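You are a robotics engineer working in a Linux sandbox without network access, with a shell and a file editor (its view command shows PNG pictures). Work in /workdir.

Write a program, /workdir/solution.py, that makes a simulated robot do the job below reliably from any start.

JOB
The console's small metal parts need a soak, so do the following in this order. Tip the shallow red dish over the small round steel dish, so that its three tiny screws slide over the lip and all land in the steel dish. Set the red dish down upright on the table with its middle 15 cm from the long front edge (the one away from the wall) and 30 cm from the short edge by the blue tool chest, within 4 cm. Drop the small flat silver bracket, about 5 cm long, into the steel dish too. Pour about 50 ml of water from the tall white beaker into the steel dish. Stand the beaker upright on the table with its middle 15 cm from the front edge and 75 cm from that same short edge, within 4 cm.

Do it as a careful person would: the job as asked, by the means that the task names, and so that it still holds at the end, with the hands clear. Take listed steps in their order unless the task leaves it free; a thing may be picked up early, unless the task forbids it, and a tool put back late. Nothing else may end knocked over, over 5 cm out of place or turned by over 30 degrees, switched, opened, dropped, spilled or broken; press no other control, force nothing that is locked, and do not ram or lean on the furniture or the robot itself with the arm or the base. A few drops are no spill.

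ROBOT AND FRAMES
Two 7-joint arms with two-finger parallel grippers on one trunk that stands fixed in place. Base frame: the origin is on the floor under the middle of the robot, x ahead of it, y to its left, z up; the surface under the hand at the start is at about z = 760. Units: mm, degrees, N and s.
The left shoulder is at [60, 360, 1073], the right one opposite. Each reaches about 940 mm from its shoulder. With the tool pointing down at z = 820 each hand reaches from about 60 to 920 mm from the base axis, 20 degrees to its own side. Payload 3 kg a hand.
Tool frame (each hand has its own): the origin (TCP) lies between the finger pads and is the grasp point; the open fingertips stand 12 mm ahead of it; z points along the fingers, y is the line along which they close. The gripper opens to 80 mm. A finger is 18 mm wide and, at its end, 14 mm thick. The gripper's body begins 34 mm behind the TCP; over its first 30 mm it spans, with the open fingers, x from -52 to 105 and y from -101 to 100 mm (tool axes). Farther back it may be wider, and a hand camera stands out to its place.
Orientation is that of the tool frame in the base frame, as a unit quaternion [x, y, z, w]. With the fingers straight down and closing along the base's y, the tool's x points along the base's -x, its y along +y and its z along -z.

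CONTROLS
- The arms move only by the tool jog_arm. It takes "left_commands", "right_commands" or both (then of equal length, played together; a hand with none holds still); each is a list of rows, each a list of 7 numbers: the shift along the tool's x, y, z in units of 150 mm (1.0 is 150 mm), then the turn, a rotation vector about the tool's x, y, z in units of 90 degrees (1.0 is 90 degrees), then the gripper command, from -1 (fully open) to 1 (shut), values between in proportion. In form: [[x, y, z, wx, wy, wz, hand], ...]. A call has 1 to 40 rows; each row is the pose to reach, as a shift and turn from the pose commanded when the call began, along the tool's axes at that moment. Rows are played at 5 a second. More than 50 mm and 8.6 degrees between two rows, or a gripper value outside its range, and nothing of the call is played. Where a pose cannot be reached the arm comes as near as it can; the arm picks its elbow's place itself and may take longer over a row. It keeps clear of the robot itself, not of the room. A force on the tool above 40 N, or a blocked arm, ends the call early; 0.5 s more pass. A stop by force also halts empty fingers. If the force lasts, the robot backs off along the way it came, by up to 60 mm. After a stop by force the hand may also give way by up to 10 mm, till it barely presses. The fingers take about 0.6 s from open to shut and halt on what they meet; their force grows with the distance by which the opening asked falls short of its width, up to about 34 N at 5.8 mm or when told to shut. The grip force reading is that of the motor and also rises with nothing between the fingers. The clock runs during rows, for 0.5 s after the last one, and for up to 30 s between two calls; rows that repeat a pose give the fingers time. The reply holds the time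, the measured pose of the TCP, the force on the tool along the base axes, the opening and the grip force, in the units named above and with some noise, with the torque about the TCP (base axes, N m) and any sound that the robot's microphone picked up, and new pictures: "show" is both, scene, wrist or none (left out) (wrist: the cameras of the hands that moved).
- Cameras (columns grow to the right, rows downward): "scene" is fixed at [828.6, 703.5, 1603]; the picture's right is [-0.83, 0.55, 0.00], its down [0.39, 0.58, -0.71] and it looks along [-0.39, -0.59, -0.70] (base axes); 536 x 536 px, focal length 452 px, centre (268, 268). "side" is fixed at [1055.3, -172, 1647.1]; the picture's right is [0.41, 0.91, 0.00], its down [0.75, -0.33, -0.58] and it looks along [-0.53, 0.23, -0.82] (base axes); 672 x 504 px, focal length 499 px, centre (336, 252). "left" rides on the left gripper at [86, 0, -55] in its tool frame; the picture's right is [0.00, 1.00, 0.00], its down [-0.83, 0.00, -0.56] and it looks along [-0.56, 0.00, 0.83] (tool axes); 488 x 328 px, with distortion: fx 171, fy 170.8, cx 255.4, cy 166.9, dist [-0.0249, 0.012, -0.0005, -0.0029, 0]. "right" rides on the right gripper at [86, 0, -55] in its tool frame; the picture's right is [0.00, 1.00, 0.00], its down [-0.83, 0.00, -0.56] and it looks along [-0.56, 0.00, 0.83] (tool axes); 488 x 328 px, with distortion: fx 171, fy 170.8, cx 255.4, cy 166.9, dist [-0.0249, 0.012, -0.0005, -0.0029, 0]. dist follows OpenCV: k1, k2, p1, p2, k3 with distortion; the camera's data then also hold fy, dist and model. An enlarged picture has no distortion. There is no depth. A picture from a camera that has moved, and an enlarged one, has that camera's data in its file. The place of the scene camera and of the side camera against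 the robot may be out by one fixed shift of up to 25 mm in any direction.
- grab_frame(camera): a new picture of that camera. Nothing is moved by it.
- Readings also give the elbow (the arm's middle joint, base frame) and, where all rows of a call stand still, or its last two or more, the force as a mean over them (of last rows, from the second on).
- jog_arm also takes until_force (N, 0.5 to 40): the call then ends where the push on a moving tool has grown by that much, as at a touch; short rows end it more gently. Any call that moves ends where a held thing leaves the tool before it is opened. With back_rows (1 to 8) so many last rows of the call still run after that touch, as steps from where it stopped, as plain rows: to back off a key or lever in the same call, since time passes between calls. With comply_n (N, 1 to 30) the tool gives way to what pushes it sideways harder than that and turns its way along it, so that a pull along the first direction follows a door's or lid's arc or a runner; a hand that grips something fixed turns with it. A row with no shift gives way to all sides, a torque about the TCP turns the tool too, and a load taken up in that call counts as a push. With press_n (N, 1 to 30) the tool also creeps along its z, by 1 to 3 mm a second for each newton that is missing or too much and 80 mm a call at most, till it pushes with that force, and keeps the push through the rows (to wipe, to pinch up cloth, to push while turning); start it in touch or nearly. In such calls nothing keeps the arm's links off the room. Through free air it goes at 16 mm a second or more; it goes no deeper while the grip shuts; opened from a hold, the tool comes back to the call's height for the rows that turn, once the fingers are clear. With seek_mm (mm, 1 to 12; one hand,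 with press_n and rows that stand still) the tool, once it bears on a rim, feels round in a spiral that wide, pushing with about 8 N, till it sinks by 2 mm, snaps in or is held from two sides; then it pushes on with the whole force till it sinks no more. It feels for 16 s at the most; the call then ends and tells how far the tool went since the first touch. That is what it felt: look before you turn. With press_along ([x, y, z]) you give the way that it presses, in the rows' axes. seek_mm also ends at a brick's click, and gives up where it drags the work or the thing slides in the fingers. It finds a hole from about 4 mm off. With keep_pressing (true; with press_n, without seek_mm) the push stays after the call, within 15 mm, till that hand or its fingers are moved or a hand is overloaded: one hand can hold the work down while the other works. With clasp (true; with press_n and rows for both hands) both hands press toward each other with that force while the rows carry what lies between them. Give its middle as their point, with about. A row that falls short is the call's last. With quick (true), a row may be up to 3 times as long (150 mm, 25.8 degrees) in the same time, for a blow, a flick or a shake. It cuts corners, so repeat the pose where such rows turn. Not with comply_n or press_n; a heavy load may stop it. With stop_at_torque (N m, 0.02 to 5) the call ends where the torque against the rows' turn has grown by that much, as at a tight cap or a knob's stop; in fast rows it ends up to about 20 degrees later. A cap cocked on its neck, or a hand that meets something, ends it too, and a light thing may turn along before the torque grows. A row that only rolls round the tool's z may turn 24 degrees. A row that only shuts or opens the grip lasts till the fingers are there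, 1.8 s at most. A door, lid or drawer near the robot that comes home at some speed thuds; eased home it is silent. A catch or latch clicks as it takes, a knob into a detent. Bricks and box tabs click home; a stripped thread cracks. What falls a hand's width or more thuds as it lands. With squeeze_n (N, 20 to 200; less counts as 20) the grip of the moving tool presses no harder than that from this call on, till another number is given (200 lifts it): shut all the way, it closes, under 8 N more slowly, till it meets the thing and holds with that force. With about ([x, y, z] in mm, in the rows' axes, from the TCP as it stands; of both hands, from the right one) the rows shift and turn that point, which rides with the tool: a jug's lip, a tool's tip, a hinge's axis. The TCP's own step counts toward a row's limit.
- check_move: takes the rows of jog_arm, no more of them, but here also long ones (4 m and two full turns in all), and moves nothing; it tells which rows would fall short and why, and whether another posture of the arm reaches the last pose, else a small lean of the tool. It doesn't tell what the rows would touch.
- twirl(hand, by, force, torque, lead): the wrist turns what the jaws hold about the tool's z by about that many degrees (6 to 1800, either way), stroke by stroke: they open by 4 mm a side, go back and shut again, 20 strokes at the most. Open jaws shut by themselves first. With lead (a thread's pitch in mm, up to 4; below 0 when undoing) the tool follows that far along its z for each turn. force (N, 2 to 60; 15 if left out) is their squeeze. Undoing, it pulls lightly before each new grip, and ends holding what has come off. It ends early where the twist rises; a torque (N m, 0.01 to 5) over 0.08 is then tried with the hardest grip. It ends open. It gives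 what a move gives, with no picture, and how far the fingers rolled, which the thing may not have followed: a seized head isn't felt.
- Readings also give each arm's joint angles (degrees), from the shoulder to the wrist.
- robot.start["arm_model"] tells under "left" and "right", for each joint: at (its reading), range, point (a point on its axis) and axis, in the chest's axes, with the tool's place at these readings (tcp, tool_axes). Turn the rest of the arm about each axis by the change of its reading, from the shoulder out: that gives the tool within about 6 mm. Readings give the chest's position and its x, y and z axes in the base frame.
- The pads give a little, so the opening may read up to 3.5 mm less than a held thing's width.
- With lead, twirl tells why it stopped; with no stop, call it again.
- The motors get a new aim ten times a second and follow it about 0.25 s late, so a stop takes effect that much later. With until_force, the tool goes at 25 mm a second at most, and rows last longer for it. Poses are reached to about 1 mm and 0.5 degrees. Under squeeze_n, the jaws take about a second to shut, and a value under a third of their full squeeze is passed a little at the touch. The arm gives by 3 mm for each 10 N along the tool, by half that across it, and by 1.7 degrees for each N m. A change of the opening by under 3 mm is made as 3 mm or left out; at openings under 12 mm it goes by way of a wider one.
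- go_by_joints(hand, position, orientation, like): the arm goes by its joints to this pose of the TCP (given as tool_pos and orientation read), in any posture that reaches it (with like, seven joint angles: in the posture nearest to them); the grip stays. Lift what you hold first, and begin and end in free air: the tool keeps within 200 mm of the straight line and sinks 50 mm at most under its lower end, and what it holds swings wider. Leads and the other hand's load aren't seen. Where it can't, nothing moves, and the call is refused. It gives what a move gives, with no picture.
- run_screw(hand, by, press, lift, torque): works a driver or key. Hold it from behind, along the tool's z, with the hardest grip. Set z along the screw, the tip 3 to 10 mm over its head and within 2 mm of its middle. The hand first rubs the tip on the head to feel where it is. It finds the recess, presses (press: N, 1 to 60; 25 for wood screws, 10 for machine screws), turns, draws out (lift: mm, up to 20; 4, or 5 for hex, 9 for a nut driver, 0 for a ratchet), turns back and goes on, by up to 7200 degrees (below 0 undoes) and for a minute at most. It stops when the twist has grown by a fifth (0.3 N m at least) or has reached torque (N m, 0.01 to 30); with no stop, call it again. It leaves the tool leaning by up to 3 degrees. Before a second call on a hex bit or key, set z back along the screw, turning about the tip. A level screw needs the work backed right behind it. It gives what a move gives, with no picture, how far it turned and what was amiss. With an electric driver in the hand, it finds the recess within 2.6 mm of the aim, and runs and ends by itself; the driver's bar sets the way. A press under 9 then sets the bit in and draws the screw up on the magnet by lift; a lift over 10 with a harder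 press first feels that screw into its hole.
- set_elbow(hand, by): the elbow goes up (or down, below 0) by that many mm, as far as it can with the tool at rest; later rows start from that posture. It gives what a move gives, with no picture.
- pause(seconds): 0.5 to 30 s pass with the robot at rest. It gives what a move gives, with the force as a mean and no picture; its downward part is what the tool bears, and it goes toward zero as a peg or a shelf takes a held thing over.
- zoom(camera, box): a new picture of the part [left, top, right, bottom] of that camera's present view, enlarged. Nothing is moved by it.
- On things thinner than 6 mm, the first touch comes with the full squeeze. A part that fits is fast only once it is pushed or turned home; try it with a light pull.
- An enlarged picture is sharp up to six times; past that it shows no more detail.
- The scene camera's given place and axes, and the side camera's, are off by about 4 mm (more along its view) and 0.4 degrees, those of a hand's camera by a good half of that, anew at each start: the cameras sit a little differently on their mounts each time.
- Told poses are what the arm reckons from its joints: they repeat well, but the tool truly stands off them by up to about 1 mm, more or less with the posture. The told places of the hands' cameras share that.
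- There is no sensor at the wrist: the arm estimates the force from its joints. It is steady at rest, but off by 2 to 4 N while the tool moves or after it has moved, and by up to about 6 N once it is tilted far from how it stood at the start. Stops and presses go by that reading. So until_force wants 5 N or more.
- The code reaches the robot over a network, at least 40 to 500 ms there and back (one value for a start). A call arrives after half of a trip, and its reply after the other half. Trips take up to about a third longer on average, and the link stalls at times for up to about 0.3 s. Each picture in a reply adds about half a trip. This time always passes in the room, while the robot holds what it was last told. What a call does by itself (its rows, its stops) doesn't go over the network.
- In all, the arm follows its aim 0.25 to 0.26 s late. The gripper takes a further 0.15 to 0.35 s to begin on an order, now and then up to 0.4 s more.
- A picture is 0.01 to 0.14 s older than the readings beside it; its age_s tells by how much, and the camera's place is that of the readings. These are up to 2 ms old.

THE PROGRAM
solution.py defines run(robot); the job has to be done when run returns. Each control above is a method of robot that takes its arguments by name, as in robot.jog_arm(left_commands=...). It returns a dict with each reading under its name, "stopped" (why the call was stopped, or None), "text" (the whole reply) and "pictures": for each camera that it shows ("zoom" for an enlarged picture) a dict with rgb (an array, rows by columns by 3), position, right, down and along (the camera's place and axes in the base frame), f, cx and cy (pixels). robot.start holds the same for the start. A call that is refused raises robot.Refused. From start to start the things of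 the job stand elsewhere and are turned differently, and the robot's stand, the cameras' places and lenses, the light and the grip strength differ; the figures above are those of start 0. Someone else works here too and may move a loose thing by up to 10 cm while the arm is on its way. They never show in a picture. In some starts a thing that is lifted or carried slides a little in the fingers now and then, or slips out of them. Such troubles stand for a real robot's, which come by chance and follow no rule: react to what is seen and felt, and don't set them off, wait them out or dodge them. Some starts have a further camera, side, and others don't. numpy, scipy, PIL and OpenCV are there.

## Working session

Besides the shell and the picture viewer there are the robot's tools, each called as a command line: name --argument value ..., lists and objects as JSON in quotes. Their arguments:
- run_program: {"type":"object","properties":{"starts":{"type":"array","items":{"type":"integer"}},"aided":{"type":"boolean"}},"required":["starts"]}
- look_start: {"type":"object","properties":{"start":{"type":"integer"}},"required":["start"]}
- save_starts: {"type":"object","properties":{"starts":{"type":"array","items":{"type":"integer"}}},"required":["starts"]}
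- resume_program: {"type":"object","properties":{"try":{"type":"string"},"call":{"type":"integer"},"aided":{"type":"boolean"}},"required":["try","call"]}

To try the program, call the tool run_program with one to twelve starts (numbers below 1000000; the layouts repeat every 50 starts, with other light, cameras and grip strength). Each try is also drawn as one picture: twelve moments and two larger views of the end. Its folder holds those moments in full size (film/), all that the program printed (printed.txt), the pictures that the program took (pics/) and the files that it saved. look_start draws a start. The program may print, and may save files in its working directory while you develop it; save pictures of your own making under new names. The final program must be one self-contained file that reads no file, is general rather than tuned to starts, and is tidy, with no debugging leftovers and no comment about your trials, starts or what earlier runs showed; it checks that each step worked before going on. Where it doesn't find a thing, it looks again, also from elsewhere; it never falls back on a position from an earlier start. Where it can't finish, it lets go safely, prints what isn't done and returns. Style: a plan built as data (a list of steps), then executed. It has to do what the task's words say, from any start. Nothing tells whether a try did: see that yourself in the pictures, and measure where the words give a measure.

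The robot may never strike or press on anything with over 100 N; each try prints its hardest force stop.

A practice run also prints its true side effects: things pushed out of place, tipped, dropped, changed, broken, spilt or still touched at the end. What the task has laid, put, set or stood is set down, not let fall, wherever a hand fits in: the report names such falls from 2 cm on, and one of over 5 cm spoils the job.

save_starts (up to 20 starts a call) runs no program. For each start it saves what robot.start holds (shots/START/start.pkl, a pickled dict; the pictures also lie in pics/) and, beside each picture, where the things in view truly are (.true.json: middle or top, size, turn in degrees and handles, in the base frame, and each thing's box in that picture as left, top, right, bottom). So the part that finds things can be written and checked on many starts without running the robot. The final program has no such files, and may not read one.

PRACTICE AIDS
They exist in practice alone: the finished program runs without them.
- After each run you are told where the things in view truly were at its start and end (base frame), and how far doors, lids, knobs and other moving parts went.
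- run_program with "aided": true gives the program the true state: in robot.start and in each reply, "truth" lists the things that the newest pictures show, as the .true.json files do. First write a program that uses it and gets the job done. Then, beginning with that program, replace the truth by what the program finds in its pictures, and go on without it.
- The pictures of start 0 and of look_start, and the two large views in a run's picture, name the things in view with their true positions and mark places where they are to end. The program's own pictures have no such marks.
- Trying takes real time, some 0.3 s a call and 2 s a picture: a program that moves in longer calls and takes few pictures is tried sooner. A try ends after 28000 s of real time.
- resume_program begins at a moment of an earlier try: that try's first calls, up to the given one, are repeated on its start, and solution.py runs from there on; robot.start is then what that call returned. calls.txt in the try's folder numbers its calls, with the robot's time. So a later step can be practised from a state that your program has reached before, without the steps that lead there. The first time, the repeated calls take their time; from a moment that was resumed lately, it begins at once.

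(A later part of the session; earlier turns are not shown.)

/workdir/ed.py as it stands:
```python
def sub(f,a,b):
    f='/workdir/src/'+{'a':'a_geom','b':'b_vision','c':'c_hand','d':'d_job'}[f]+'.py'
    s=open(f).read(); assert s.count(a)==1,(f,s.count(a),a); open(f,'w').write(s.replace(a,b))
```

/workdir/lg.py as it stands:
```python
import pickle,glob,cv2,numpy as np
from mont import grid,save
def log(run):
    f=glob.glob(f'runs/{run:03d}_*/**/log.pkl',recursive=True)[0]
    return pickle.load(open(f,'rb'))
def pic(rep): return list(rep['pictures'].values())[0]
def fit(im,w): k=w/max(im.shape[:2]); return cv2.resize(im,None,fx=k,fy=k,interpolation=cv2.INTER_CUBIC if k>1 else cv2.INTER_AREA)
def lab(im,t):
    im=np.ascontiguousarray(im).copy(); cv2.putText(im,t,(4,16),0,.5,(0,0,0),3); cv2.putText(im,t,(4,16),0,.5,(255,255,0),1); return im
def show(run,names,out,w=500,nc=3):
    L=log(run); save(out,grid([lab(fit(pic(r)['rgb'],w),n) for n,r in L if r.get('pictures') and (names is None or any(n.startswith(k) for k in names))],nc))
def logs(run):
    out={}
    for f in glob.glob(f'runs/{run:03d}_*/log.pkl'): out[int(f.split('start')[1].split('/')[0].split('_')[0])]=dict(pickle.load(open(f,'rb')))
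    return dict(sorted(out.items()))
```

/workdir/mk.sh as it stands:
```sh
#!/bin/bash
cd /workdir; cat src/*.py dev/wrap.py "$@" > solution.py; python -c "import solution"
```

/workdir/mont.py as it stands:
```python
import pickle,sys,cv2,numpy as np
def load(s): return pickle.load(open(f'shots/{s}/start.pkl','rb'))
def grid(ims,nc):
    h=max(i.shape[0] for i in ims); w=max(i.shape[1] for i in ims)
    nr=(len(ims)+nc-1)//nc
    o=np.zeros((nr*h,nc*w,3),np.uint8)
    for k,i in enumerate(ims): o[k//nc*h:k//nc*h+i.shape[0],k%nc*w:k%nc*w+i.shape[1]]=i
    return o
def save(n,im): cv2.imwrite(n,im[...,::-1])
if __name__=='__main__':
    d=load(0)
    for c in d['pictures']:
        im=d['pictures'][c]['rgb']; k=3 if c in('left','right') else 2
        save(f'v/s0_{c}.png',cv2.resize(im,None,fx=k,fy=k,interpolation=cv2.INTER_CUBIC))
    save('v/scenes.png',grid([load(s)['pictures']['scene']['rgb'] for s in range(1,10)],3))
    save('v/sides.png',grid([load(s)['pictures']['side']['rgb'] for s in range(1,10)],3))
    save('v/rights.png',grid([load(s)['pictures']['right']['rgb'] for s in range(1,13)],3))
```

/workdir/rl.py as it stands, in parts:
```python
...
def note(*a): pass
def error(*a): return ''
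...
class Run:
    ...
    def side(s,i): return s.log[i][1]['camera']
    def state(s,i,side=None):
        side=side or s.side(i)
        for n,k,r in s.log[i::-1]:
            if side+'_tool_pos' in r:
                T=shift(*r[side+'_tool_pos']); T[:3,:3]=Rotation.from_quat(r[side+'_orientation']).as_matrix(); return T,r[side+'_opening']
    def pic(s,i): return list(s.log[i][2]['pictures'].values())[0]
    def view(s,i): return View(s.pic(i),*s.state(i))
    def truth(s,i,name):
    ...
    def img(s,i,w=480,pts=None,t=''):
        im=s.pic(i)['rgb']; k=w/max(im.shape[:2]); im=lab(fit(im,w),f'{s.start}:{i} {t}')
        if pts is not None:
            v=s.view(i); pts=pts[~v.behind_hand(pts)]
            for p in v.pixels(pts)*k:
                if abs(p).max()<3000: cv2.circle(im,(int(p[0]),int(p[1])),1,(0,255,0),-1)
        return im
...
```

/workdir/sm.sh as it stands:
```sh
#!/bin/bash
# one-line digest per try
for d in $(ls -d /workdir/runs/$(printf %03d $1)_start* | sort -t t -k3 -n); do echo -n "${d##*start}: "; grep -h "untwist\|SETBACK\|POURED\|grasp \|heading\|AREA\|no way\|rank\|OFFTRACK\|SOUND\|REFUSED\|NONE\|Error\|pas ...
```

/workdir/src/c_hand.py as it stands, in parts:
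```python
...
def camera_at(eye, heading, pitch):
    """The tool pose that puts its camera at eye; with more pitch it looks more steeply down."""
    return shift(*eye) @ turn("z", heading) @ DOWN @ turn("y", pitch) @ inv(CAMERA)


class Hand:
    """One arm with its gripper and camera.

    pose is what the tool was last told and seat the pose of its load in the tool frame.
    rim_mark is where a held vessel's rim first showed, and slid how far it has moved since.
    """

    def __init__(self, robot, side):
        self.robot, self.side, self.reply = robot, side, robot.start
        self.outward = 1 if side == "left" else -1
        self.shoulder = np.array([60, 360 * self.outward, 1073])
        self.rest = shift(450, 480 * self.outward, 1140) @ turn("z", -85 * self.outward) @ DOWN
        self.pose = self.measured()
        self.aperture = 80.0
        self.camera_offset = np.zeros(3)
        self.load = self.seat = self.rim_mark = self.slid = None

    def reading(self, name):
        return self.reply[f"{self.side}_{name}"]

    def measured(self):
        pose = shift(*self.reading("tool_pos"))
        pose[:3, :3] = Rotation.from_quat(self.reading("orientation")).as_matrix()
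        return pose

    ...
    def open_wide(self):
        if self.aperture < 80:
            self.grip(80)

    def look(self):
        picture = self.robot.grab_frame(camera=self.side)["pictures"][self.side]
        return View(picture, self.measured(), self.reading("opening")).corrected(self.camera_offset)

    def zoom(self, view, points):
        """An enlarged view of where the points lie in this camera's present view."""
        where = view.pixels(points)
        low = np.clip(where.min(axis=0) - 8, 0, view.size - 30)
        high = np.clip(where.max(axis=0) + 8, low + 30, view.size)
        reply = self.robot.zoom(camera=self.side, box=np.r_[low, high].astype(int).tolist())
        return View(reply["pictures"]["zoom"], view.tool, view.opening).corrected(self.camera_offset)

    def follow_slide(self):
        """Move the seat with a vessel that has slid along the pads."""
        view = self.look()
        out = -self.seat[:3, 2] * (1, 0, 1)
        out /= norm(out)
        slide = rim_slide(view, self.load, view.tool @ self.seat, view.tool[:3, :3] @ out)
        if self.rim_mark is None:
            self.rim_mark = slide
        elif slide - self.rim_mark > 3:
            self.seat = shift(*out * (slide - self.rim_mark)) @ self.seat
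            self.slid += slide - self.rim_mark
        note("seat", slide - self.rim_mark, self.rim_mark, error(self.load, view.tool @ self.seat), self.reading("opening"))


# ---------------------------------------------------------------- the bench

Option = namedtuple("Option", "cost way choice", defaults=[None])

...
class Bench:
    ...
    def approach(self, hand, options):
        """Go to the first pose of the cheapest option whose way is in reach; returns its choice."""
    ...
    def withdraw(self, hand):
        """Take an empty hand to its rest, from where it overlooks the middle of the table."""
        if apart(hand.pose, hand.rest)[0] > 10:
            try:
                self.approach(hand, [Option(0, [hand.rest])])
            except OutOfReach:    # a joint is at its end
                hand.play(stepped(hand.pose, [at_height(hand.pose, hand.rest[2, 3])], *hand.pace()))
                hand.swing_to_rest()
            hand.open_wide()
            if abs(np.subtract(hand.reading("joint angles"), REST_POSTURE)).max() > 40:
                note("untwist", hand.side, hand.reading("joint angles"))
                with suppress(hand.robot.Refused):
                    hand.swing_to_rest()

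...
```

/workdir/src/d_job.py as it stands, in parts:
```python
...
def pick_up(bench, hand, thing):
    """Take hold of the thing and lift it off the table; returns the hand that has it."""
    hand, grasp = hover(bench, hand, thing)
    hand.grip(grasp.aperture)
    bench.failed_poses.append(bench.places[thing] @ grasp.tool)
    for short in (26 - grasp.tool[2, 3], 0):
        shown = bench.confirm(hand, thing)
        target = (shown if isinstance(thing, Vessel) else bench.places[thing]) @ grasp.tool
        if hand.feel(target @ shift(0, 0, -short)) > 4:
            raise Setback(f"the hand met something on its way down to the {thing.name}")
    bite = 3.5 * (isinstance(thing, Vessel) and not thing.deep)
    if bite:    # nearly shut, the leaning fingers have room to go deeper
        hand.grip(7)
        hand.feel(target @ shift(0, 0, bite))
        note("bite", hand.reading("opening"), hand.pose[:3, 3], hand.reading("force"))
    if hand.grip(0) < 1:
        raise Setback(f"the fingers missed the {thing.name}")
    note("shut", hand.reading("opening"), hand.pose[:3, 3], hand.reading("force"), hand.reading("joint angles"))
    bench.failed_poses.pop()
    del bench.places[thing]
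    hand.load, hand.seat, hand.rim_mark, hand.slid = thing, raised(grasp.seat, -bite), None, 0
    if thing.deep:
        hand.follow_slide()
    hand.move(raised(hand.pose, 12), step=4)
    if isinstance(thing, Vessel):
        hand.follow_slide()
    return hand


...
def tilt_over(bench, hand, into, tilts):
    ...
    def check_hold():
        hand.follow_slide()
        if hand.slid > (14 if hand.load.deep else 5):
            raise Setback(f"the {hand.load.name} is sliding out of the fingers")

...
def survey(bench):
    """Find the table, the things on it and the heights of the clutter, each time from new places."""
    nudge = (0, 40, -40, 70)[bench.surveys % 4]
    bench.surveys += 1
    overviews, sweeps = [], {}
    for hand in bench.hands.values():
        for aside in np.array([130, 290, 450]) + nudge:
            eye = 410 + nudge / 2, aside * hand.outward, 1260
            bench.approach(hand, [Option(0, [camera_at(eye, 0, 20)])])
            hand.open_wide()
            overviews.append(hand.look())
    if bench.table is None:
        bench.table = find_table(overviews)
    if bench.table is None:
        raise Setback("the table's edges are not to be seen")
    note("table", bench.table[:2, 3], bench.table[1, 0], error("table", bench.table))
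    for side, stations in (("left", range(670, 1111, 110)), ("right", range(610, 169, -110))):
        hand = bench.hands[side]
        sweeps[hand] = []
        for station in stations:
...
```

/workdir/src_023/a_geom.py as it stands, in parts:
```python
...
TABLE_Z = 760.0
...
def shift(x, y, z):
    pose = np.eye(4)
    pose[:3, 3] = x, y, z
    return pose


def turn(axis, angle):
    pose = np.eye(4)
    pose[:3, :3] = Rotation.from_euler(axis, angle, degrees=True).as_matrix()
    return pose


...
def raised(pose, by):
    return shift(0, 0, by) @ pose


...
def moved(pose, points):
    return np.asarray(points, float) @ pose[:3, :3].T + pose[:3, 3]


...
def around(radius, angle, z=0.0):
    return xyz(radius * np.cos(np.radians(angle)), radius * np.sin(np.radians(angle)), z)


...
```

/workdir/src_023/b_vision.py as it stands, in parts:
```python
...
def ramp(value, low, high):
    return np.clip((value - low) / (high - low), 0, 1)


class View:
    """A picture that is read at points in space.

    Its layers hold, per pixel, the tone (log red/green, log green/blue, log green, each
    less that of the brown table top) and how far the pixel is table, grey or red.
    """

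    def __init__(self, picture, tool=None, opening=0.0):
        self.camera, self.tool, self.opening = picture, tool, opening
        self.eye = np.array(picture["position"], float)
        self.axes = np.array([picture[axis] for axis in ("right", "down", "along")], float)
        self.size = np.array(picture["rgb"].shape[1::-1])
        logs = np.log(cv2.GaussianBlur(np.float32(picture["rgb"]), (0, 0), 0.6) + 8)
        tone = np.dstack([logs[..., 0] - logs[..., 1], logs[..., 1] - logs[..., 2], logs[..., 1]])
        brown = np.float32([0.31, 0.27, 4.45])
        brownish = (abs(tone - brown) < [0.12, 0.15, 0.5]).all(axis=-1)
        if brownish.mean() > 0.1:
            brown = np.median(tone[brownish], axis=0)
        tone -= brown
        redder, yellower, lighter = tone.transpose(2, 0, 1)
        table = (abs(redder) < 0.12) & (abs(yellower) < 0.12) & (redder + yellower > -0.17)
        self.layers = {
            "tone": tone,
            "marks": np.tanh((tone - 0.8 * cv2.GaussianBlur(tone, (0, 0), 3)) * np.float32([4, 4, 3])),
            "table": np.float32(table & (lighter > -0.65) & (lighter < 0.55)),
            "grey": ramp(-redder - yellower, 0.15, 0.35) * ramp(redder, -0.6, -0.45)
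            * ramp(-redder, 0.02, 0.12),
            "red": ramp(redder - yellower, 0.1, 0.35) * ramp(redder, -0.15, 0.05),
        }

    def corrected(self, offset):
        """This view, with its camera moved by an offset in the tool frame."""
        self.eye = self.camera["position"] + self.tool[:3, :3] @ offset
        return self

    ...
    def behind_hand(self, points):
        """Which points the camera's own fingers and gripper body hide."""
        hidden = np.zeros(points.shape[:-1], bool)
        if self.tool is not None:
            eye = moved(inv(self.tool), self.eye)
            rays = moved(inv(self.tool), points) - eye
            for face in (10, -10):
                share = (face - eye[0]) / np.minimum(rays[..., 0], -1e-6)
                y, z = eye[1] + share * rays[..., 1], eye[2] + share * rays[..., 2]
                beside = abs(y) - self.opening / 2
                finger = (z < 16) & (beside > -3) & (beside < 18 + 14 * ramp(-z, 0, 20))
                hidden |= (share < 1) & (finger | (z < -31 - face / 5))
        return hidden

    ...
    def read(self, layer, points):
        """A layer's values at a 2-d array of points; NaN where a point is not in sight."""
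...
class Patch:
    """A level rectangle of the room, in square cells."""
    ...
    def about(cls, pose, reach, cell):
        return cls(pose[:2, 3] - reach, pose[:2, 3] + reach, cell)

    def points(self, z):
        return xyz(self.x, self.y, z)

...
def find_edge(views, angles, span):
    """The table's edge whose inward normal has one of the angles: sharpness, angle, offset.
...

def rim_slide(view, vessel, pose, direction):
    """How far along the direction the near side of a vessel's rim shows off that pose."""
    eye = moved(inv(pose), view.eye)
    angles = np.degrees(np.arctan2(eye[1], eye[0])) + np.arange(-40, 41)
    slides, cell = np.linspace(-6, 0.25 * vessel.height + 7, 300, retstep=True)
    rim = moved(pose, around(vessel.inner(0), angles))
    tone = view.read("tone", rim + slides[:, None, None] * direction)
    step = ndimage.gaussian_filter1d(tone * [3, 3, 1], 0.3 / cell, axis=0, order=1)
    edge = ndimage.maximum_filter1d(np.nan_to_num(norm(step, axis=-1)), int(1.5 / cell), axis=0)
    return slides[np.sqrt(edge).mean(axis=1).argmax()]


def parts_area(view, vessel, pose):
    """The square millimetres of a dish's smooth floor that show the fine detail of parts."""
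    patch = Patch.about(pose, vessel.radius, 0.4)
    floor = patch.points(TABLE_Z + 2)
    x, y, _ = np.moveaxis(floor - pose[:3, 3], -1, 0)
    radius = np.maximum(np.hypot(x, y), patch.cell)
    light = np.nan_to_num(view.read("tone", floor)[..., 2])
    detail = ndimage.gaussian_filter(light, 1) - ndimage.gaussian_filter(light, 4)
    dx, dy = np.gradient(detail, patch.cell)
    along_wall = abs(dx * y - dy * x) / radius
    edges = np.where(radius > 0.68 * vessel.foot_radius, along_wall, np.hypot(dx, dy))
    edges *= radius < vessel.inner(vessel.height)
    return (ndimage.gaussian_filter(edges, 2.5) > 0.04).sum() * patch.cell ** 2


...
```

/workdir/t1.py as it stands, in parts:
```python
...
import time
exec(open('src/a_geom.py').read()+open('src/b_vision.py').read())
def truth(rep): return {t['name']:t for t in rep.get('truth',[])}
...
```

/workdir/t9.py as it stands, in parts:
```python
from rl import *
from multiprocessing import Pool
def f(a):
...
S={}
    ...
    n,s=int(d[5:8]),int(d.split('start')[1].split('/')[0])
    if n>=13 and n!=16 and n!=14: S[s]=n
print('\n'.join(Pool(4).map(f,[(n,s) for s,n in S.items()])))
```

```bash
cd /workdir; python - <<'E'
from ed import *
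s=open('src/b_vision.py').read(); a=s.index('def rim_slide'); b=s.index('def parts_area')
sub('b',s[a:b],'''def rim_slide(view, vessel, seat, direction):
    """How far along a direction the rim of a held vessel shows off its seat, in the tool frame."""
    slides = np.arange(-4, 0.15 * vessel.height + 14, 0.5)
    rings = around(vessel.inner(0) + np.array([[-0.8], [0.8]]), np.arange(0, 360, 3))
    scores = []
    for aside, swing in product(range(-3, 4), range(-6, 7, 3)):
        held = moved(shift(aside, 0, 0) @ turn("y", swing) @ seat, rings)
        inner, outer = (view.read("tone", moved(view.tool, ring + slides[:, None, None] * direction))
                        for ring in held)
        edge = np.sqrt(norm((inner - outer) * [3, 3, 1], axis=-1))
        scores.append(np.nansum(edge, axis=1) / np.maximum(np.isfinite(edge).sum(axis=1), 10))
    return slides[np.max(scores, axis=0).argmax()]


''')
s=open('src/c_hand.py').read(); a=s.index('        slide = rim_slide('); b=s.index('\n\n# ---------------------------------------------------------------- the bench')
sub('c',s[a:b],'''        slide = rim_slide(self.look(), self.load, self.seat, out)
        if slide > 4:
            self.seat = shift(*out * slide) @ self.seat
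            self.slid += slide
        note("seat", slide, "SLID" * int(slide > 4), error(self.load, self.measured() @ self.seat), self.reading("opening"))
''')
sub('c','''        view = self.look()
        out = -self''','''        out = -self''')
sub('c','''    rim_mark is where a held vessel's rim first showed, and slid how far it has moved since.
''','''    slid is how far the load has slid in the fingers, and brown how this camera shows the table.
''')
sub('c','''        self.camera_offset = np.zeros(3)
        self.load = self.seat = self.rim_mark = self.slid = None''','''        self.camera_offset, self.brown = np.zeros(3), np.zeros(3)
        self.load = self.seat = self.slid = None''')
sub('d','''    hand.load, hand.seat, hand.rim_mark, hand.slid = thing, raised(grasp.seat, -bite), None, 0
    if thing.deep:
        hand.follow_slide()
''','''    hand.load, hand.seat, hand.slid = thing, raised(grasp.seat, -bite), 0
''')
sub('d','(14 if hand.load.deep else 5)','(14 if hand.load.deep else 6)')
# per-camera table tone
sub('b','''    less that of the brown table top) and how far the pixel is table, grey or red.
    """

    def __init__(self, picture, tool=None, opening=0.0):''','''    less that of the table top, which is about brown) and how far the pixel is table, grey or red.
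    """

    def __init__(self, picture, tool, opening, brown):''')
sub('b','''        brown = np.float32([0.31, 0.27, 4.45])
        brownish = (abs(tone - brown) < [0.12, 0.15, 0.5]).all(axis=-1)
        if brownish.mean() > 0.1:
            brown = np.median(tone[brownish], axis=0)
        tone -= brown
''','''        brownish = (abs(tone - brown) < [0.12, 0.15, 0.5]).all(axis=-1)
        self.brown = np.median(tone[brownish], axis=0) if brownish.mean() > 0.1 else brown
        tone -= self.brown
''')
s=open('src/b_vision.py').read(); a=s.index('        hidden = np.zeros('); b=s.index('        return hidden')
sub('b',s[a:b],'''        hidden = np.zeros(points.shape[:-1], bool)
        eye = moved(inv(self.tool), self.eye)
        rays = moved(inv(self.tool), points) - eye
        for face in (10, -10):
            share = (face - eye[0]) / np.minimum(rays[..., 0], -1e-6)
            y, z = eye[1] + share * rays[..., 1], eye[2] + share * rays[..., 2]
            beside = abs(y) - self.opening / 2
            finger = (z < 16) & (beside > -3) & (beside < 18 + 14 * ramp(-z, 0, 20))
            hidden |= (share < 1) & (finger | (z < -31 - face / 5))
''')
sub('c','''    def look(self):
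        picture = self.robot.grab_frame(camera=self.side)["pictures"][self.side]
        return View(picture, self.measured(), self.reading("opening")).corrected(self.camera_offset)
''','''    def view_of(self, picture):
        view = View(picture, self.measured(), self.reading("opening"), self.brown)
        return view.corrected(self.camera_offset)

    def look(self):
        return self.view_of(self.robot.grab_frame(camera=self.side)["pictures"][self.side])

    def learn_brown(self):
        """Take what mostly shows under the hand as the table top."""
        view = self.look()
        below = view.read("tone", Patch.about(self.pose, 130, 5.0).points(TABLE_Z))
        self.brown = view.brown + np.nanmedian(below, axis=(0, 1))
''')
sub('c','''        return View(reply["pictures"]["zoom"], view.tool, view.opening).corrected(self.camera_offset)''','''        return self.view_of(reply["pictures"]["zoom"])''')
sub('d','''            hand.open_wide()
            overviews.append(hand.look())''','''            hand.open_wide()
            if aside < 220:
                hand.learn_brown()
                note("brown", hand.side, hand.brown * 100)
            overviews.append(hand.look())''')
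s=open('rl.py').read()
s=s.replace("    def view(s,i): return View(s.pic(i),*s.state(i))","""    def brown(s,side):
        if not hasattr(s,'b'+side):
            i=next(i for i,(n,k,r) in enumerate(s.log) if n=='grab_frame' and k['camera']==side)
            v=View(s.pic(i),*s.state(i),np.zeros(3)); setattr(s,'b'+side,np.nanmedian(v.read('tone',Patch.about(v.tool,130,5.).points(760)),axis=(0,1)))
        return getattr(s,'b'+side)
    def view(s,i): return View(s.pic(i),*s.state(i),s.brown(s.side(i)))""")
open('rl.py','w').write(s)
E
sed -i 's/untwist\\|SETBACK/untwist\\|SLID\\|SETBACK/' sm.sh; ./mk.sh; python t9.py 2>&1 | tr '\n' ';' | sed 's/  */ /g'
```

```text
(no output)
```

```bash
cd /workdir; python - <<'E'
from ed import *
sub('d','''        for aside in np.array([130, 290, 450]) + nudge:
            eye = 410 + nudge / 2, aside * hand.outward, 1260
            bench.approach(hand, [Option(0, [camera_at(eye, 0, 20)])])
            hand.open_wide()
            if aside < 220:
''','''        for index in range(3):
            eye = 410 + nudge / 2, (130 + 160 * index + nudge) * hand.outward, 1260
            bench.approach(hand, [Option(0, [camera_at(eye, 0, 20)])])
            if index == 0:
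                hand.open_wide()
''')
E
./mk.sh; sed -i 's/n!=16 and n!=14/n not in (14,16,24,26)/; s/Pool(4)/Pool(2)/' t9.py;  python t9.py 2>&1 | tr '\n' ';' | sed 's/  */ /g; s/\/[-0-9.]*//g; s/\([0-9]\)\.[0-9]*\([] ]\)/\1\2/; '
```

```text
0 [11 0.4] 0.65 0.67;1 [12.4 -1.3] 0.67 0.71;13 [ 4.6 -2.9] 0.58 0.75;2 [10.3 0.1] 0.65 0.61;29 [ 9.6 -1.5] 0.58 0.72;36 [7.1 2.9] 0.60 0.69;37 [ 9.4 -1.6] 0.75 0.65;8 [11.2 0.5] 0.70 0.67;26 [10.7 0.8] 0.68 0.76;35 [ 3.7 -4.2] 0.65 0.76;3 [ 9.7 -3.7] 0.59 0.74;4 [13.2 4.5] 0.72 0.69;5 [13.7 1.4] 0.67 0.65;6 [10.3 0.7] 0.64 0.73;87 [6.6 1.7] 0.71 0.67;10 [5. 2.9] 0.63 0.74;11 [ 6.9 -1.8] 0.67 0.59;56 [9.2 2.7] 0.78 0.68;7 [10.7 -1.5] 0.57 0.69;9 [15.8 -4.4] 0.67 0.67;12 [8.7 1.1] 0.63 0.65;137 [-1.2 3.8] 0.53 0.68;14 [13. 3.3] 0.52 0.64;15 [11.4 -0.6] 0.56 0.65;16 [9.2 2.2] 0.68 0.62;17 [7.1 1.2] 0.57 0.65;18 [10.7 -3.3] 0.54 0.71;19 [4.4 0.2] 0.67 0.61;20 [11.2 1.8] 0.61 0.70;21 [9.3 0.2] 0.58 0.61;22 [ 8.6 -4.5] 0.70 0.73;23 [8.9 0.5] 0.80 0.67;24 [6.5 1.5] 0.64 0.66;25 [11.5 2.6] 0.73 0.72;27 [ 9.1 -2.7] 0.74 0.63;28 [8.6 2.8] 0.63 0.76;30 [ 9.9 -4.2] 0.63 0.65;31 [0.3 2.4] 0.65 0.65;32 [11. -2.3] 0.68 0.70;33 [13.9 4.6] 0.57 0.67;34 [8.2 3.4] 0.73 0.58;38 [11.3 0. ] 0.59 0.62;39 [ 9.6 -0.3] 0.72 0.71;50 [8.3 2.1] 0.65 0.61;51 [13. -2.4] 0.69 0.62;52 [12.8 -0.3] 0.65 0.65;53 [11.9 1.6] 0.52 0.62;54 [7.4 0.4] 0.69 0.65;55 [10.9 -0.3] 0.65 0.72;57 [10.4 -1.5] 0.64 0.67;58 [14.3 0.4] 0.64 0.64;59 [12. 1.5] 0.66 0.63;60 [15.3 -4.2] 0.60 0.68;85 [11.1 0. ] 0.70 0.75;86 [13.5 -0. ] 0.65 0.67;
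```

run_program --starts '[59,213,283,219,285,54]' --aided true

```text
start 59: the program ran to its end; ended at 353 s after 257 calls; force stops 0; side effects: none; picture: runs/033_start59/film.png
truly, at the start (base frame, mm): screw dish middle [740.0, -190.0, 770.0], turned -90.0 degrees; steel rinse dish middle [387.0, -135.0, 778.0], turned -6.0 degrees; work table middle [780.0, 250.0, 383.0], turned -90.0 degrees; drive bracket middle [577.0, -21.0, 765.0], turned -160.0 degrees; water beaker middle [323.0, 273.0, 825.0], turned 168.0 degrees; alcohol bottle cap middle [574.0, 172.0, 924.0], turned -89.0 degrees; flux bottle nozzle cap middle [580.0, 234.0, 857.0], turned -90.0 degrees; isopropyl alcohol bottle middle [574.0, 172.0, 844.0], turned -89.0 degrees; flux bottle middle [580.0, 234.0, 803.0], turned -90.0 degrees; console front cover middle [630.0, 151.0, 785.0], turned -90.0 degrees; cooling fan rotor middle [725.0, 113.0, 813.0], turned to -0.0 degrees (shut 0.0, open 360.0); yellow jumper wire middle [768.0, 277.0, 835.0]; red jumper wire middle [772.0, 266.0, 829.0]; black jumper wire middle [774.0, 273.0, 830.0]; green jumper wire middle [766.0, 263.0, 822.0]; brown jumper wire middle [778.0, 277.0, 828.0]
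truly, at the end (base frame, mm): screw dish middle [418.0, -316.0, 770.0], turned -138.0 degrees; steel rinse dish middle [387.0, -135.0, 778.0], turned -6.0 degrees; work table middle [780.0, 250.0, 383.0], turned -90.0 degrees; drive bracket middle [399.0, -131.0, 769.0], turned 179.0 degrees; water beaker middle [422.0, 135.0, 825.0], turned 169.0 degrees; alcohol bottle cap middle [574.0, 172.0, 924.0], turned -89.0 degrees; flux bottle nozzle cap middle [580.0, 234.0, 857.0], turned -90.0 degrees; brass wool middle [670.0, -510.0, 782.0], slid to -0.0 (shut 0.0, open 12.0); soldering iron middle [707.0, -415.0, 800.0], turned 0.0 degrees; soldering iron lead middle [580.0, -306.0, 769.0]; brass wool tip cleaner middle [670.0, -510.0, 774.0], turned -90.0 degrees; temperature dial middle [732.0, -324.0, 853.0], turned to -120.0 degrees (shut -120.0, open 120.0); soldering station power key middle [690.0, -272.0, 846.0], slid to -0.0 (shut 0.0, open 2.0); flux bottle middle [580.0, 234.0, 803.0], turned -90.0 degrees
truly, parts that move: cooling fan rotor turns from 0 (shut) to 360 (open) degrees: -0 at the start, -0 to -0 on the way, -0 at the end; temperature dial turns from -120 (shut) to 120 (open) degrees: -120 at the start, -120 to -120 on the way, -120 at the end; soldering station power key slides from 0 (shut) to 2 (open) mm: -0 at the start, -0 to -0 on the way, -0 at the end; brass wool slides from 0 (shut) to 12 (open) mm: -0 at the start, -0 to -0 on the way, -0 at the end; resistor box lid turns from 0 (shut) to 105 (open) degrees: -0 at the start, -0 to -0 on the way, -0 at the end; fume extractor key slides from 0 (shut) to 2 (open) mm: -0 at the start, -0 to -0 on the way, -0 at the end
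Could not drop the bracket into the steel dish yet: the bracket left the fingers

start 213: the program ran to its end; ended at 1011 s after 915 calls; force stops 0; side effects: screw dish was dropped, not set down; picture: runs/033_start213/film.png
truly, at the start (base frame, mm): screw dish middle [840.0, -240.0, 770.0], turned -90.0 degrees; steel rinse dish middle [502.0, -210.0, 778.0], turned 20.0 degrees; work table middle [880.0, 200.0, 383.0], turned -90.0 degrees; drive bracket middle [730.0, -78.0, 765.0], turned 94.0 degrees; water beaker middle [416.0, 429.0, 825.0], turned -128.0 degrees; alcohol bottle cap middle [674.0, 122.0, 924.0], turned -88.0 degrees
truly, at the end (base frame, mm): screw dish middle [172.0, 279.0, 10.0], turned -32.0 degrees; steel rinse dish middle [502.0, -210.0, 778.0], turned 20.0 degrees; work table middle [880.0, 200.0, 383.0], turned -90.0 degrees; drive bracket middle [730.0, -78.0, 765.0], turned 94.0 degrees; water beaker middle [416.0, 429.0, 825.0], turned -128.0 degrees
truly, parts that move: soldering station power key slides from 0 (shut) to 2 (open) mm: -0 at the start, -0 to -0 on the way, -0 at the end; cooling fan rotor turns from 0 (shut) to 360 (open) degrees: -0 at the start, -0 to -0 on the way, -0 at the end; resistor box lid turns from 0 (shut) to 105 (open) degrees: -0 at the start, -0 to -0 on the way, -0 at the end; temperature dial turns from -120 (shut) to 120 (open) degrees: -120 at the start, -120 to -120 on the way, -120 at the end; brass wool slides from 0 (shut) to 12 (open) mm: -0 at the start, -0 to -0 on the way, -0 at the end; near box latch turns from 0 (shut) to 90 (open) degrees: -0 at the start, -0 to -0 on the way, -0 at the end
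Could not look over the table yet: the table's edges are not to be seen
Could not look over the table yet: the table's edges are not to be seen
Could not tip the screws into the steel dish yet: the red dish is not to be seen
Could not tip the screws into the steel dish yet: the red dish is not to be seen
Could not tip the screws into the steel dish yet: the red dish is not to be seen
Could not tip the screws into the steel dish yet: the red dish is not to be seen
Could not tip the screws into the steel dish yet: the red dish is not to be seen
Could not tip the screws into the steel dish yet: the red dish is not to be seen
Could not tip the screws into the steel dish yet: the red dish is not to be seen
Could not tip the screws into the steel dish yet: the red dish is not to be seen
Not done: tip the screws into the steel dish; set the red dish down; drop the bracket into the steel dish; pour 50 ml into the steel dish; stand the beaker on the table; see that the red dish is still in place; take the hands away.

start 283: the program ran to its end; ended at 279 s after 232 calls; force stops 0; side effects: none; picture: runs/033_start283/film.png
truly, at the start (base frame, mm): screw dish middle [740.0, -140.0, 770.0], turned -90.0 degrees; steel rinse dish middle [525.0, -53.0, 778.0], turned -4.0 degrees; work table middle [780.0, 300.0, 383.0], turned -90.0 degrees; drive bracket middle [567.0, 67.0, 765.0], turned 91.0 degrees; water beaker middle [330.0, 316.0, 825.0], turned 97.0 degrees; alcohol bottle cap middle [574.0, 222.0, 924.0], turned -89.0 degrees; flux bottle nozzle cap middle [580.0, 284.0, 857.0], turned -90.0 degrees; isopropyl alcohol bottle middle [574.0, 222.0, 844.0], turned -89.0 degrees; flux bottle middle [580.0, 284.0, 803.0], turned -90.0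 degrees; console front cover middle [630.0, 201.0, 785.0], turned -90.0 degrees; yellow jumper wire middle [768.0, 327.0, 835.0]; red jumper wire middle [772.0, 316.0, 829.0]; green jumper wire middle [766.0, 313.0, 822.0]; black jumper wire middle [774.0, 323.0, 830.0]; cooling fan rotor middle [725.0, 163.0, 813.0], turned to -0.0 degrees (shut 0.0, open 360.0); brown jumper wire middle [778.0, 327.0, 828.0]
truly, at the end (base frame, mm): screw dish middle [415.0, -274.0, 770.0], turned -94.0 degrees; steel rinse dish middle [525.0, -53.0, 778.0], turned -4.0 degrees; work table middle [780.0, 300.0, 383.0], turned -90.0 degrees; drive bracket middle [530.0, -54.0, 771.0], turned 94.0 degrees; water beaker middle [413.0, 181.0, 825.0], turned 114.0 degrees; alcohol bottle cap middle [574.0, 222.0, 924.0], turned -89.0 degrees; flux bottle nozzle cap middle [580.0, 284.0, 857.0], turned -90.0 degrees; flux bottle middle [580.0, 284.0, 803.0], turned -90.0 degrees; brass wool middle [670.0, -460.0, 782.0], slid to -0.0 (shut 0.0, open 12.0); isopropyl alcohol bottle middle [574.0, 222.0, 844.0], turned -89.0 degrees; brass wool tip cleaner middle [670.0, -460.0, 774.0], turned -90.0 degrees; soldering iron middle [707.0, -365.0, 800.0], turned 0.0 degrees
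truly, parts that move: cooling fan rotor turns from 0 (shut) to 360 (open) degrees: -0 at the start, -0 to -0 on the way, -0 at the end; brass wool slides from 0 (shut) to 12 (open) mm: -0 at the start, -0 to -0 on the way, -0 at the end; resistor box lid turns from 0 (shut) to 105 (open) degrees: -0 at the start, -0 to -0 on the way, -0 at the end; soldering station power key slides from 0 (shut) to 2 (open) mm: -0 at the start, -0 to -0 on the way, -0 at the end; temperature dial turns from -120 (shut) to 120 (open) degrees: -120 at the start, -120 to -120 on the way, -120 at the end; fume extractor key slides from 0 (shut) to 2 (open) mm: -0 at the start, -0 to -0 on the way, -0 at the end

start 219: the program ran to its end; ended at 327 s after 232 calls; force stops 0; side effects: none; picture: runs/033_start219/film.png
truly, at the start (base frame, mm): screw dish middle [740.0, -140.0, 770.0], turned -90.0 degrees; steel rinse dish middle [421.0, -93.0, 778.0], turned 157.0 degrees; work table middle [780.0, 300.0, 383.0], turned -90.0 degrees; drive bracket middle [641.0, -11.0, 765.0], turned 129.0 degrees; water beaker middle [436.0, 370.0, 825.0], turned -127.0 degrees; alcohol bottle cap middle [574.0, 222.0, 924.0], turned -88.0 degrees; flux bottle nozzle cap middle [580.0, 284.0, 857.0], turned -90.0 degrees; isopropyl alcohol bottle middle [574.0, 222.0, 844.0], turned -88.0 degrees; soldering station power key middle [690.0, -222.0, 846.0], slid to -0.0 (shut 0.0, open 2.0); temperature dial middle [732.0, -274.0, 853.0], turned to -120.0 degrees (shut -120.0, open 120.0); cooling fan rotor middle [725.0, 163.0, 813.0], turned to -0.0 degrees (shut 0.0, open 360.0); console front cover middle [630.0, 201.0, 785.0], turned -90.0 degrees; flux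 bottle middle [580.0, 284.0, 803.0], turned -90.0 degrees; soldering iron middle [707.0, -365.0, 800.0], turned 0.0 degrees; soldering station middle [720.0, -250.0, 802.0], turned -90.0 degrees; soldering iron lead middle [580.0, -256.0, 769.0]
truly, at the end (base frame, mm): screw dish middle [424.0, -269.0, 770.0], turned -52.0 degrees; steel rinse dish middle [421.0, -93.0, 778.0], turned 157.0 degrees; work table middle [780.0, 300.0, 383.0], turned -90.0 degrees; drive bracket middle [427.0, -101.0, 769.0], turned 124.0 degrees; water beaker middle [423.0, 183.0, 825.0], turned -144.0 degrees; alcohol bottle cap middle [574.0, 222.0, 924.0], turned -88.0 degrees; flux bottle nozzle cap middle [580.0, 284.0, 857.0], turned -90.0 degrees; flux bottle middle [580.0, 284.0, 803.0], turned -90.0 degrees; brass wool middle [670.0, -460.0, 782.0], slid to -0.0 (shut 0.0, open 12.0); isopropyl alcohol bottle middle [574.0, 222.0, 844.0], turned -88.0 degrees; near box latch middle [673.0, 441.0, 778.0], turned to -0.0 degrees (shut 0.0, open 90.0); brass wool tip cleaner middle [670.0, -460.0, 774.0], turned -90.0 degrees; soldering iron middle [707.0, -365.0, 800.0], turned 0.0 degrees; resistor bundle middle [656.0, 393.0, 765.0], turned -88.0 degrees
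truly, parts that move: soldering station power key slides from 0 (shut) to 2 (open) mm: -0 at the start, -0 to -0 on the way, -0 at the end; temperature dial turns from -120 (shut) to 120 (open) degrees: -120 at the start, -120 to -120 on the way, -120 at the end; cooling fan rotor turns from 0 (shut) to 360 (open) degrees: -0 at the start, -0 to -0 on the way, -0 at the end; brass wool slides from 0 (shut) to 12 (open) mm: -0 at the start, -0 to -0 on the way, -0 at the end; near box latch turns from 0 (shut) to 90 (open) degrees: -0 at the start, -0 to -0 on the way, -0 at the end; resistor box lid turns from 0 (shut) to 105 (open) degrees: -0 at the start, -0 to -0 on the way, -0 at the end; fume extractor key slides from 0 (shut) to 2 (open) mm: -0 at the start, -0 to -0 on the way, -0 at the end

start 285: the program ran to its end; ended at 337 s after 231 calls; force stops 0; side effects: none; picture: runs/033_start285/film.png
truly, at the start (base frame, mm): screw dish middle [740.0, -140.0, 770.0], turned -90.0 degrees; steel rinse dish middle [540.0, -16.0, 778.0], turned 125.0 degrees; work table middle [780.0, 300.0, 383.0], turned -90.0 degrees; drive bracket middle [656.0, 15.0, 765.0], turned -16.0 degrees; water beaker middle [486.0, 383.0, 825.0], turned -96.0 degrees; alcohol bottle cap middle [574.0, 222.0, 924.0], turned -89.0 degrees; soldering station power key middle [690.0, -222.0, 846.0], slid to -0.0 (shut 0.0, open 2.0); temperature dial middle [732.0, -274.0, 853.0], turned to -120.0 degrees (shut -120.0, open 120.0); flux bottle nozzle cap middle [580.0, 284.0, 857.0], turned -90.0 degrees; isopropyl alcohol bottle middle [574.0, 222.0, 844.0], turned -89.0 degrees; soldering station middle [720.0, -250.0, 802.0], turned -90.0 degrees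; flux bottle middle [580.0, 284.0, 803.0], turned -90.0 degrees; soldering iron lead middle [580.0, -256.0, 769.0]; practice board middle [655.0, -95.0, 770.0], turned -90.0 degrees; soldering iron middle [707.0, -365.0, 800.0], turned 0.0 degrees; console front cover middle [630.0, 201.0, 785.0], turned -90.0 degrees
truly, at the end (base frame, mm): screw dish middle [420.0, -271.0, 770.0], turned -95.0 degrees; steel rinse dish middle [540.0, -16.0, 778.0], turned 125.0 degrees; work table middle [780.0, 300.0, 383.0], turned -90.0 degrees; drive bracket middle [540.0, -16.0, 769.0], turned -15.0 degrees; water beaker middle [421.0, 180.0, 825.0], turned -98.0 degrees; alcohol bottle cap middle [574.0, 222.0, 924.0], turned -89.0 degrees; flux bottle nozzle cap middle [580.0, 284.0, 857.0], turned -90.0 degrees; flux bottle middle [580.0, 284.0, 803.0], turned -90.0 degrees; brass wool middle [670.0, -460.0, 782.0], slid to -0.0 (shut 0.0, open 12.0); isopropyl alcohol bottle middle [574.0, 222.0, 844.0], turned -89.0 degrees; brass wool tip cleaner middle [670.0, -460.0, 774.0], turned -90.0 degrees; soldering iron middle [707.0, -365.0, 800.0], turned 0.0 degrees; resistor bundle middle [657.0, 393.0, 765.0], turned -88.0 degrees
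truly, parts that move: soldering station power key slides from 0 (shut) to 2 (open) mm: -0 at the start, -0 to -0 on the way, -0 at the end; temperature dial turns from -120 (shut) to 120 (open) degrees: -120 at the start, -120 to -120 on the way, -120 at the end; cooling fan rotor turns from 0 (shut) to 360 (open) degrees: -0 at the start, -0 to -0 on the way, -0 at the end; brass wool slides from 0 (shut) to 12 (open) mm: -0 at the start, -0 to -0 on the way, -0 at the end; resistor box lid turns from 0 (shut) to 105 (open) degrees: -0 at the start, -0 to -0 on the way, -0 at the end; fume extractor key slides from 0 (shut) to 2 (open) mm: -0 at the start, -0 to -0 on the way, -0 at the end; near box latch turns from 0 (shut) to 90 (open) degrees: -0 at the start, -0 to -0 on the way, -0 at the end

start 54: the program ran to its end; ended at 385 s after 286 calls; force stops 0; side effects: none; picture: runs/033_start54/film.png
truly, at the start (base frame, mm): screw dish middle [740.0, -190.0, 770.0], turned -90.0 degrees; steel rinse dish middle [392.0, -146.0, 778.0], turned -146.0 degrees; work table middle [780.0, 250.0, 383.0], turned -90.0 degrees; drive bracket middle [608.0, -58.0, 765.0], turned 51.0 degrees; water beaker middle [396.0, 420.0, 825.0], turned 25.0 degrees; alcohol bottle cap middle [574.0, 172.0, 924.0], turned -89.0 degrees; soldering station power key middle [690.0, -272.0, 846.0], slid to -0.0 (shut 0.0, open 2.0); temperature dial middle [732.0, -324.0, 853.0], turned to -120.0 degrees (shut -120.0, open 120.0); flux bottle nozzle cap middle [580.0, 234.0, 857.0], turned -90.0 degrees; isopropyl alcohol bottle middle [574.0, 172.0, 844.0], turned -89.0 degrees; soldering station middle [720.0, -300.0, 802.0], turned -90.0 degrees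; soldering iron lead middle [580.0, -306.0, 769.0]; soldering iron middle [707.0, -415.0, 800.0], turned 0.0 degrees; cooling fan rotor middle [725.0, 113.0, 813.0], turned to -0.0 degrees (shut 0.0, open 360.0); yellow jumper wire middle [768.0, 277.0, 835.0]; red jumper wire middle [772.0, 266.0, 829.0]
truly, at the end (base frame, mm): screw dish middle [417.0, -320.0, 770.0], turned -126.0 degrees; steel rinse dish middle [392.0, -146.0, 778.0], turned -146.0 degrees; work table middle [780.0, 250.0, 383.0], turned -90.0 degrees; drive bracket middle [391.0, -146.0, 769.0], turned 46.0 degrees; water beaker middle [418.0, 133.0, 825.0], turned 26.0 degrees; alcohol bottle cap middle [574.0, 172.0, 924.0], turned -89.0 degrees; flux bottle nozzle cap middle [580.0, 234.0, 857.0], turned -90.0 degrees; brass wool middle [670.0, -510.0, 782.0], slid to -0.0 (shut 0.0, open 12.0); soldering iron middle [707.0, -415.0, 800.0], turned 0.0 degrees; brass wool tip cleaner middle [670.0, -510.0, 774.0], turned -90.0 degrees; soldering iron lead middle [580.0, -306.0, 769.0]; temperature dial middle [732.0, -324.0, 853.0], turned to -120.0 degrees (shut -120.0, open 120.0); soldering station power key middle [690.0, -272.0, 846.0], slid to -0.0 (shut 0.0, open 2.0); near box latch middle [674.0, 391.0, 778.0], turned to -0.0 degrees (shut 0.0, open 90.0); flux bottle middle [580.0, 234.0, 803.0], turned -90.0 degrees; resistor bundle middle [657.0, 343.0, 765.0], turned -88.0 degrees
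truly, parts that move: soldering station power key slides from 0 (shut) to 2 (open) mm: -0 at the start, -0 to -0 on the way, -0 at the end; temperature dial turns from -120 (shut) to 120 (open) degrees: -120 at the start, -120 to -120 on the way, -120 at the end; cooling fan rotor turns from 0 (shut) to 360 (open) degrees: -0 at the start, -0 to -0 on the way, -0 at the end; brass wool slides from 0 (shut) to 12 (open) mm: -0 at the start, -0 to -0 on the way, -0 at the end; near box latch turns from 0 (shut) to 90 (open) degrees: -0 at the start, -0 to -0 on the way, -0 at the end; resistor box lid turns from 0 (shut) to 105 (open) degrees: -0 at the start, -0 to -0 on the way, -0 at the end; far box latch turns from 0 (shut) to 90 (open) degrees: -0 at the start, -0 to -0 on the way, -0 at the end; fume extractor key slides from 0 (shut) to 2 (open) mm: -0 at the start, -0 to -0 on the way, -0 at the end
Could not tip the screws into the steel dish yet: the red dish is sliding out of the fingers
Could not drop the bracket into the steel dish yet: the bracket is no longer at its place
```

```bash
cd /workdir; ./sm.sh 28; grep -h brown runs/028*/notes.txt
```

```text
ls: cannot access '/workdir/runs/028_start*': No such file or directory
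grep: runs/028*/notes.txt: No such file or directory
```

```bash
cd /workdir; ./sm.sh 33 | cut -c1-420; grep -h brown runs/033*/notes.txt | cut -d' ' -f4- | tr '\n' ' '; echo; head -38 runs/033_start213/notes.txt | cut -c1-130; python - <<'E'
from rl import *
r=Run(33,213)
G=[i for i in range(70) if r.log[i][0]=='grab_frame']
for k in range(3):
    idx=[G[8*k+j] for j in (1,2,3,5,6,7)]
    vs=[r.view(i) for i in idx]
    fr=sorted(vs,key=lambda v:v.eye[1])
    a=find_edge(fr[1::3],np.arange(-12,12.1,.25),(-450,500)); print(np.array(a),np.array(find_edge(fr[:2],[a[1]+90],(-a[2]-280,-a[2]-30))))
ims=[r.img(i,400) for i in idx[1:3]+idx[4:5]]+[fit(np.uint8(np.dstack([v.layers['table']]*3)*255),400) for v in vs[1:3]+vs[4:5]]
out(ims,3)
E
```

```text
54: R263;gR 9 18 [15 -18 11];h-75;seat 6 SLID err [2 -0 -4] tilt 0/3 3;SB@105 red is sliding out of fingers;R310;gR 51 18 [-0 -18 -0];h-75;R0;A284;A275;gR 11 32 [52 0 0];sight right bracket 0 NONE;sight left bracket 0 NONE;SB@184 bracket is no longer at its place;A260;sight right bracket 0 NONE;gR 17 62 [-44 0 -0];A1199;Ur;gL 201 30 [-0 -1 -0];h-90;.;POURED 54 325;
59: R246;gR 9 18 [15 -18 11];h-75;R0;A185;A169;gR 29 32 [20 0 0];SB@154 bracket left fingers;A152;sight right bracket 0 NONE;gR 35 32 [16 0 -0];A1037;Ur;gL 104 30 [-30 -1 12];h-120;.;POURED 57 312;
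213: SB@20 table's edges are not to be seen;SB@40 table's edges are not to be seen;R273;gR 17 18 [15 -18 0];h-75;SOUND heard: thud, thud;sight right red 0 NONE;sight right red 0 NONE;sight right red 0 NONE;sight right red 0 NONE;sight right red 0 NONE;sight right red 0 NONE;SB@173 red is not to be seen;Ur;sight right red 0 -23 [928 -120] err [756 -399 759] tilt 0/0;sight right red 0 -33 [925 -119] err [753 -398 759] 
219: R293;gR 4 18 [-0 -18 -0];h-60;R0;A307;A300;gR 14 32 [-50 5 0];A1207;Ur;gL 107 30 [0 -1 0];h-105;.;POURED 47 364;
283: R275;gR 4 18 [30 -18 12];h-60;R0;A253;A248;gR 3 62 [0 -0 0];A786;Ur;gL 97 30 [-30 -1 12];seat 5 SLID err [-1 -3 -1] tilt 0/4 3;h-105;.;POURED 50 379;
285: R286;gR 5 18 [15 -18 12];h-75;seat 4 SLID err [2 1 -3] tilt 56/56 4;R0;A278;A265;gR 4 62 [74 -0 -0];A1012;gL 86 30 [0 -1 0];h-90;.;POURED 49 374;
right [ 27.   23.5 424.7] left [ 51.4  38.9 429.5] right [ 27.1  22.7 437.3] left [ 51.3  38.6 432.8] right [ 27.   23.7 424.4] left [ 51.2  38.8 431.1] right [ 27.5  22.9 443.5] left [ 51.7  38.8 425.6] right [ 26.9  23.1 437.1] left [ 51.5  39.  424.6] right [ 27.2  23.1 437.6] left [ 51.6  39.  422.9] right [ 27.   23.5 434.2] left [ 51.1  38.8 430.9] right [ 27.5  22.9 444.6] left [ 51.4  38.6 432.8] right [ 26.9  23.2 435.7] left [ 51.2  38.8 433.3] right [ 27.3  23.  431.9] left [ 51.4  38.7 433.5] right [ 25.2  18.5 445.3] left [ 19.6  17.5 425.4] right [ 17.3  11.9 430. ] left [ 26.8  19.5 424.5] right [ 27.8  25.7 474.4] left [ 32.1  31.8 455.2] right [ 29.4  25.4 446.5] left [ 28.4  27.8 458.6] right [ 23.9  19.7 509.6] left [ 32.3  25.  450.3] 
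[0 0s] == look over the table
[3 2s] brown right [ 27.   23.5 424.7]
[13 9s] brown left [ 51.4  38.9 429.5]
[20 14s] SETBACK the table's edges are not to be seen
[23 22s] brown right [ 27.1  22.7 437.3]
[33 30s] brown left [ 51.3  38.6 432.8]
[40 34s] SETBACK the table's edges are not to be seen
[43 42s] brown right [ 27.   23.7 424.4]
[53 50s] brown left [ 51.2  38.8 431.1]
[60 54s] table [ 209.5 -672. ] 0.02 err [-150.5   -2. ]
[90 82s] survey steel dish [ 502.5 -207.5] err [ 0.5  2.5 -0.5] tilt 0/0
[90 82s] survey beaker [415. 430.] err [-1.  1.  0.] tilt 0/0
[90 82s] survey red dish [ 840. -235.] err [ 0.   5.  -0.5] tilt 0/0
[90 82s] survey bracket [730. -70.] err [0. 8. 0.] -4 deg tilt 0/0
[96 106s] sight right steel dish 0.99 2.60 [ 500.6 -209.3] err [-1.4  0.7 -0.5] tilt 0/0 
[100 108s] sight right steel dish 0.98 2.93 [ 500.9 -209.1] err [-1.1  0.9 -0.5] tilt 0/0 
[104 111s] sight right steel dish 1.00 2.83 [ 502.2 -208.5] err [ 0.2  1.5 -0.5] tilt 0/0 
[104 111s] CAL right [-1.  -1.4  2.6] 0.18
[110 118s] sight left beaker 1.00 5.24 [414.7 428.9] err [-1.3 -0.1  0. ] tilt 0/0 
[114 120s] sight left beaker 1.00 5.01 [415.2 427.9] err [-0.8 -1.1  0. ] tilt 0/0 
[118 123s] sight left beaker 1.00 4.90 [416.2 427.6] err [ 0.2 -1.4  0. ] tilt 0/0 
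[118 123s] CAL left [-1.7  1.3  4.7] 0.19
[118 123s] == tip the screws into the steel dish
[124 138s] sight right steel dish 0.98 -0.12 [ 501.9 -209.9] err [-0.1  0.1 -0.5] tilt 0/0 
[128 144s] sight right red dish 0.92 0.13 [ 839.3 -240. ] err [-0.7  0.  -0.5] tilt 0/0 
[128 144s] AREA red dish 273.92
[130 150s] grasp right 17.56 18 [ 15. -18.   0.]
[133 152s] sight right red dish 0.87 -1.05 [ 837.8 -239.7] err [-2.2  0.3 -0.5] tilt 0/0 
[136 155s] sight right red dish 0.73 -1.20 [ 836.9 -239.6] err [-3.1  0.4 -0.5] tilt 0/0 
[139 160s] bite 6.50 [ 826.7 -201.3  776.9] [-0.7, 0.2, 2.8]
[140 162s] shut 4.00 [ 826.9 -201.4  777.3] [-1.6, 1.3, 3.2] [19.0, 69.2, -6.9, 52.6, -14.5, 59.5, 9.0]
[142 163s] seat 1.00  err [-0.3 -0.   0.7] tilt 4/3 3.80
[143 163s]   route [8, 13, 22, 22, 22, 22, 22, 21, 16, 6, 0, 0, 31, 31, 31, 31, 0, 0, 0]
[144 169s] heading -75
[145 169s] seat 1.50  err [-0.6  0.3 -0.3] tilt 0/0 3.80
[148 172s] seat 2.50  err [-0.2 -0.7  0.1] tilt 56/56 3.80
[150 172s] sight right steel dish 0.88 -0.35 [ 501.5 -209.2] err [-0.5  0.8 -0.5] tilt 0/0 
[152 180s] tilted 56 104 [ 486.5 -152.6  871.4] [4.3, 10.7, 14.3, 140.1, 53.4, 40.4, -41.5]
[  0.6  -0.8 198.5] [   0.2   89.2 -172.9]
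[  0.6   1.  200.6] [   0.2   91.  -205.4]
[  0.5   1.2 194.8] [   0.5   91.2 -676.4]
```

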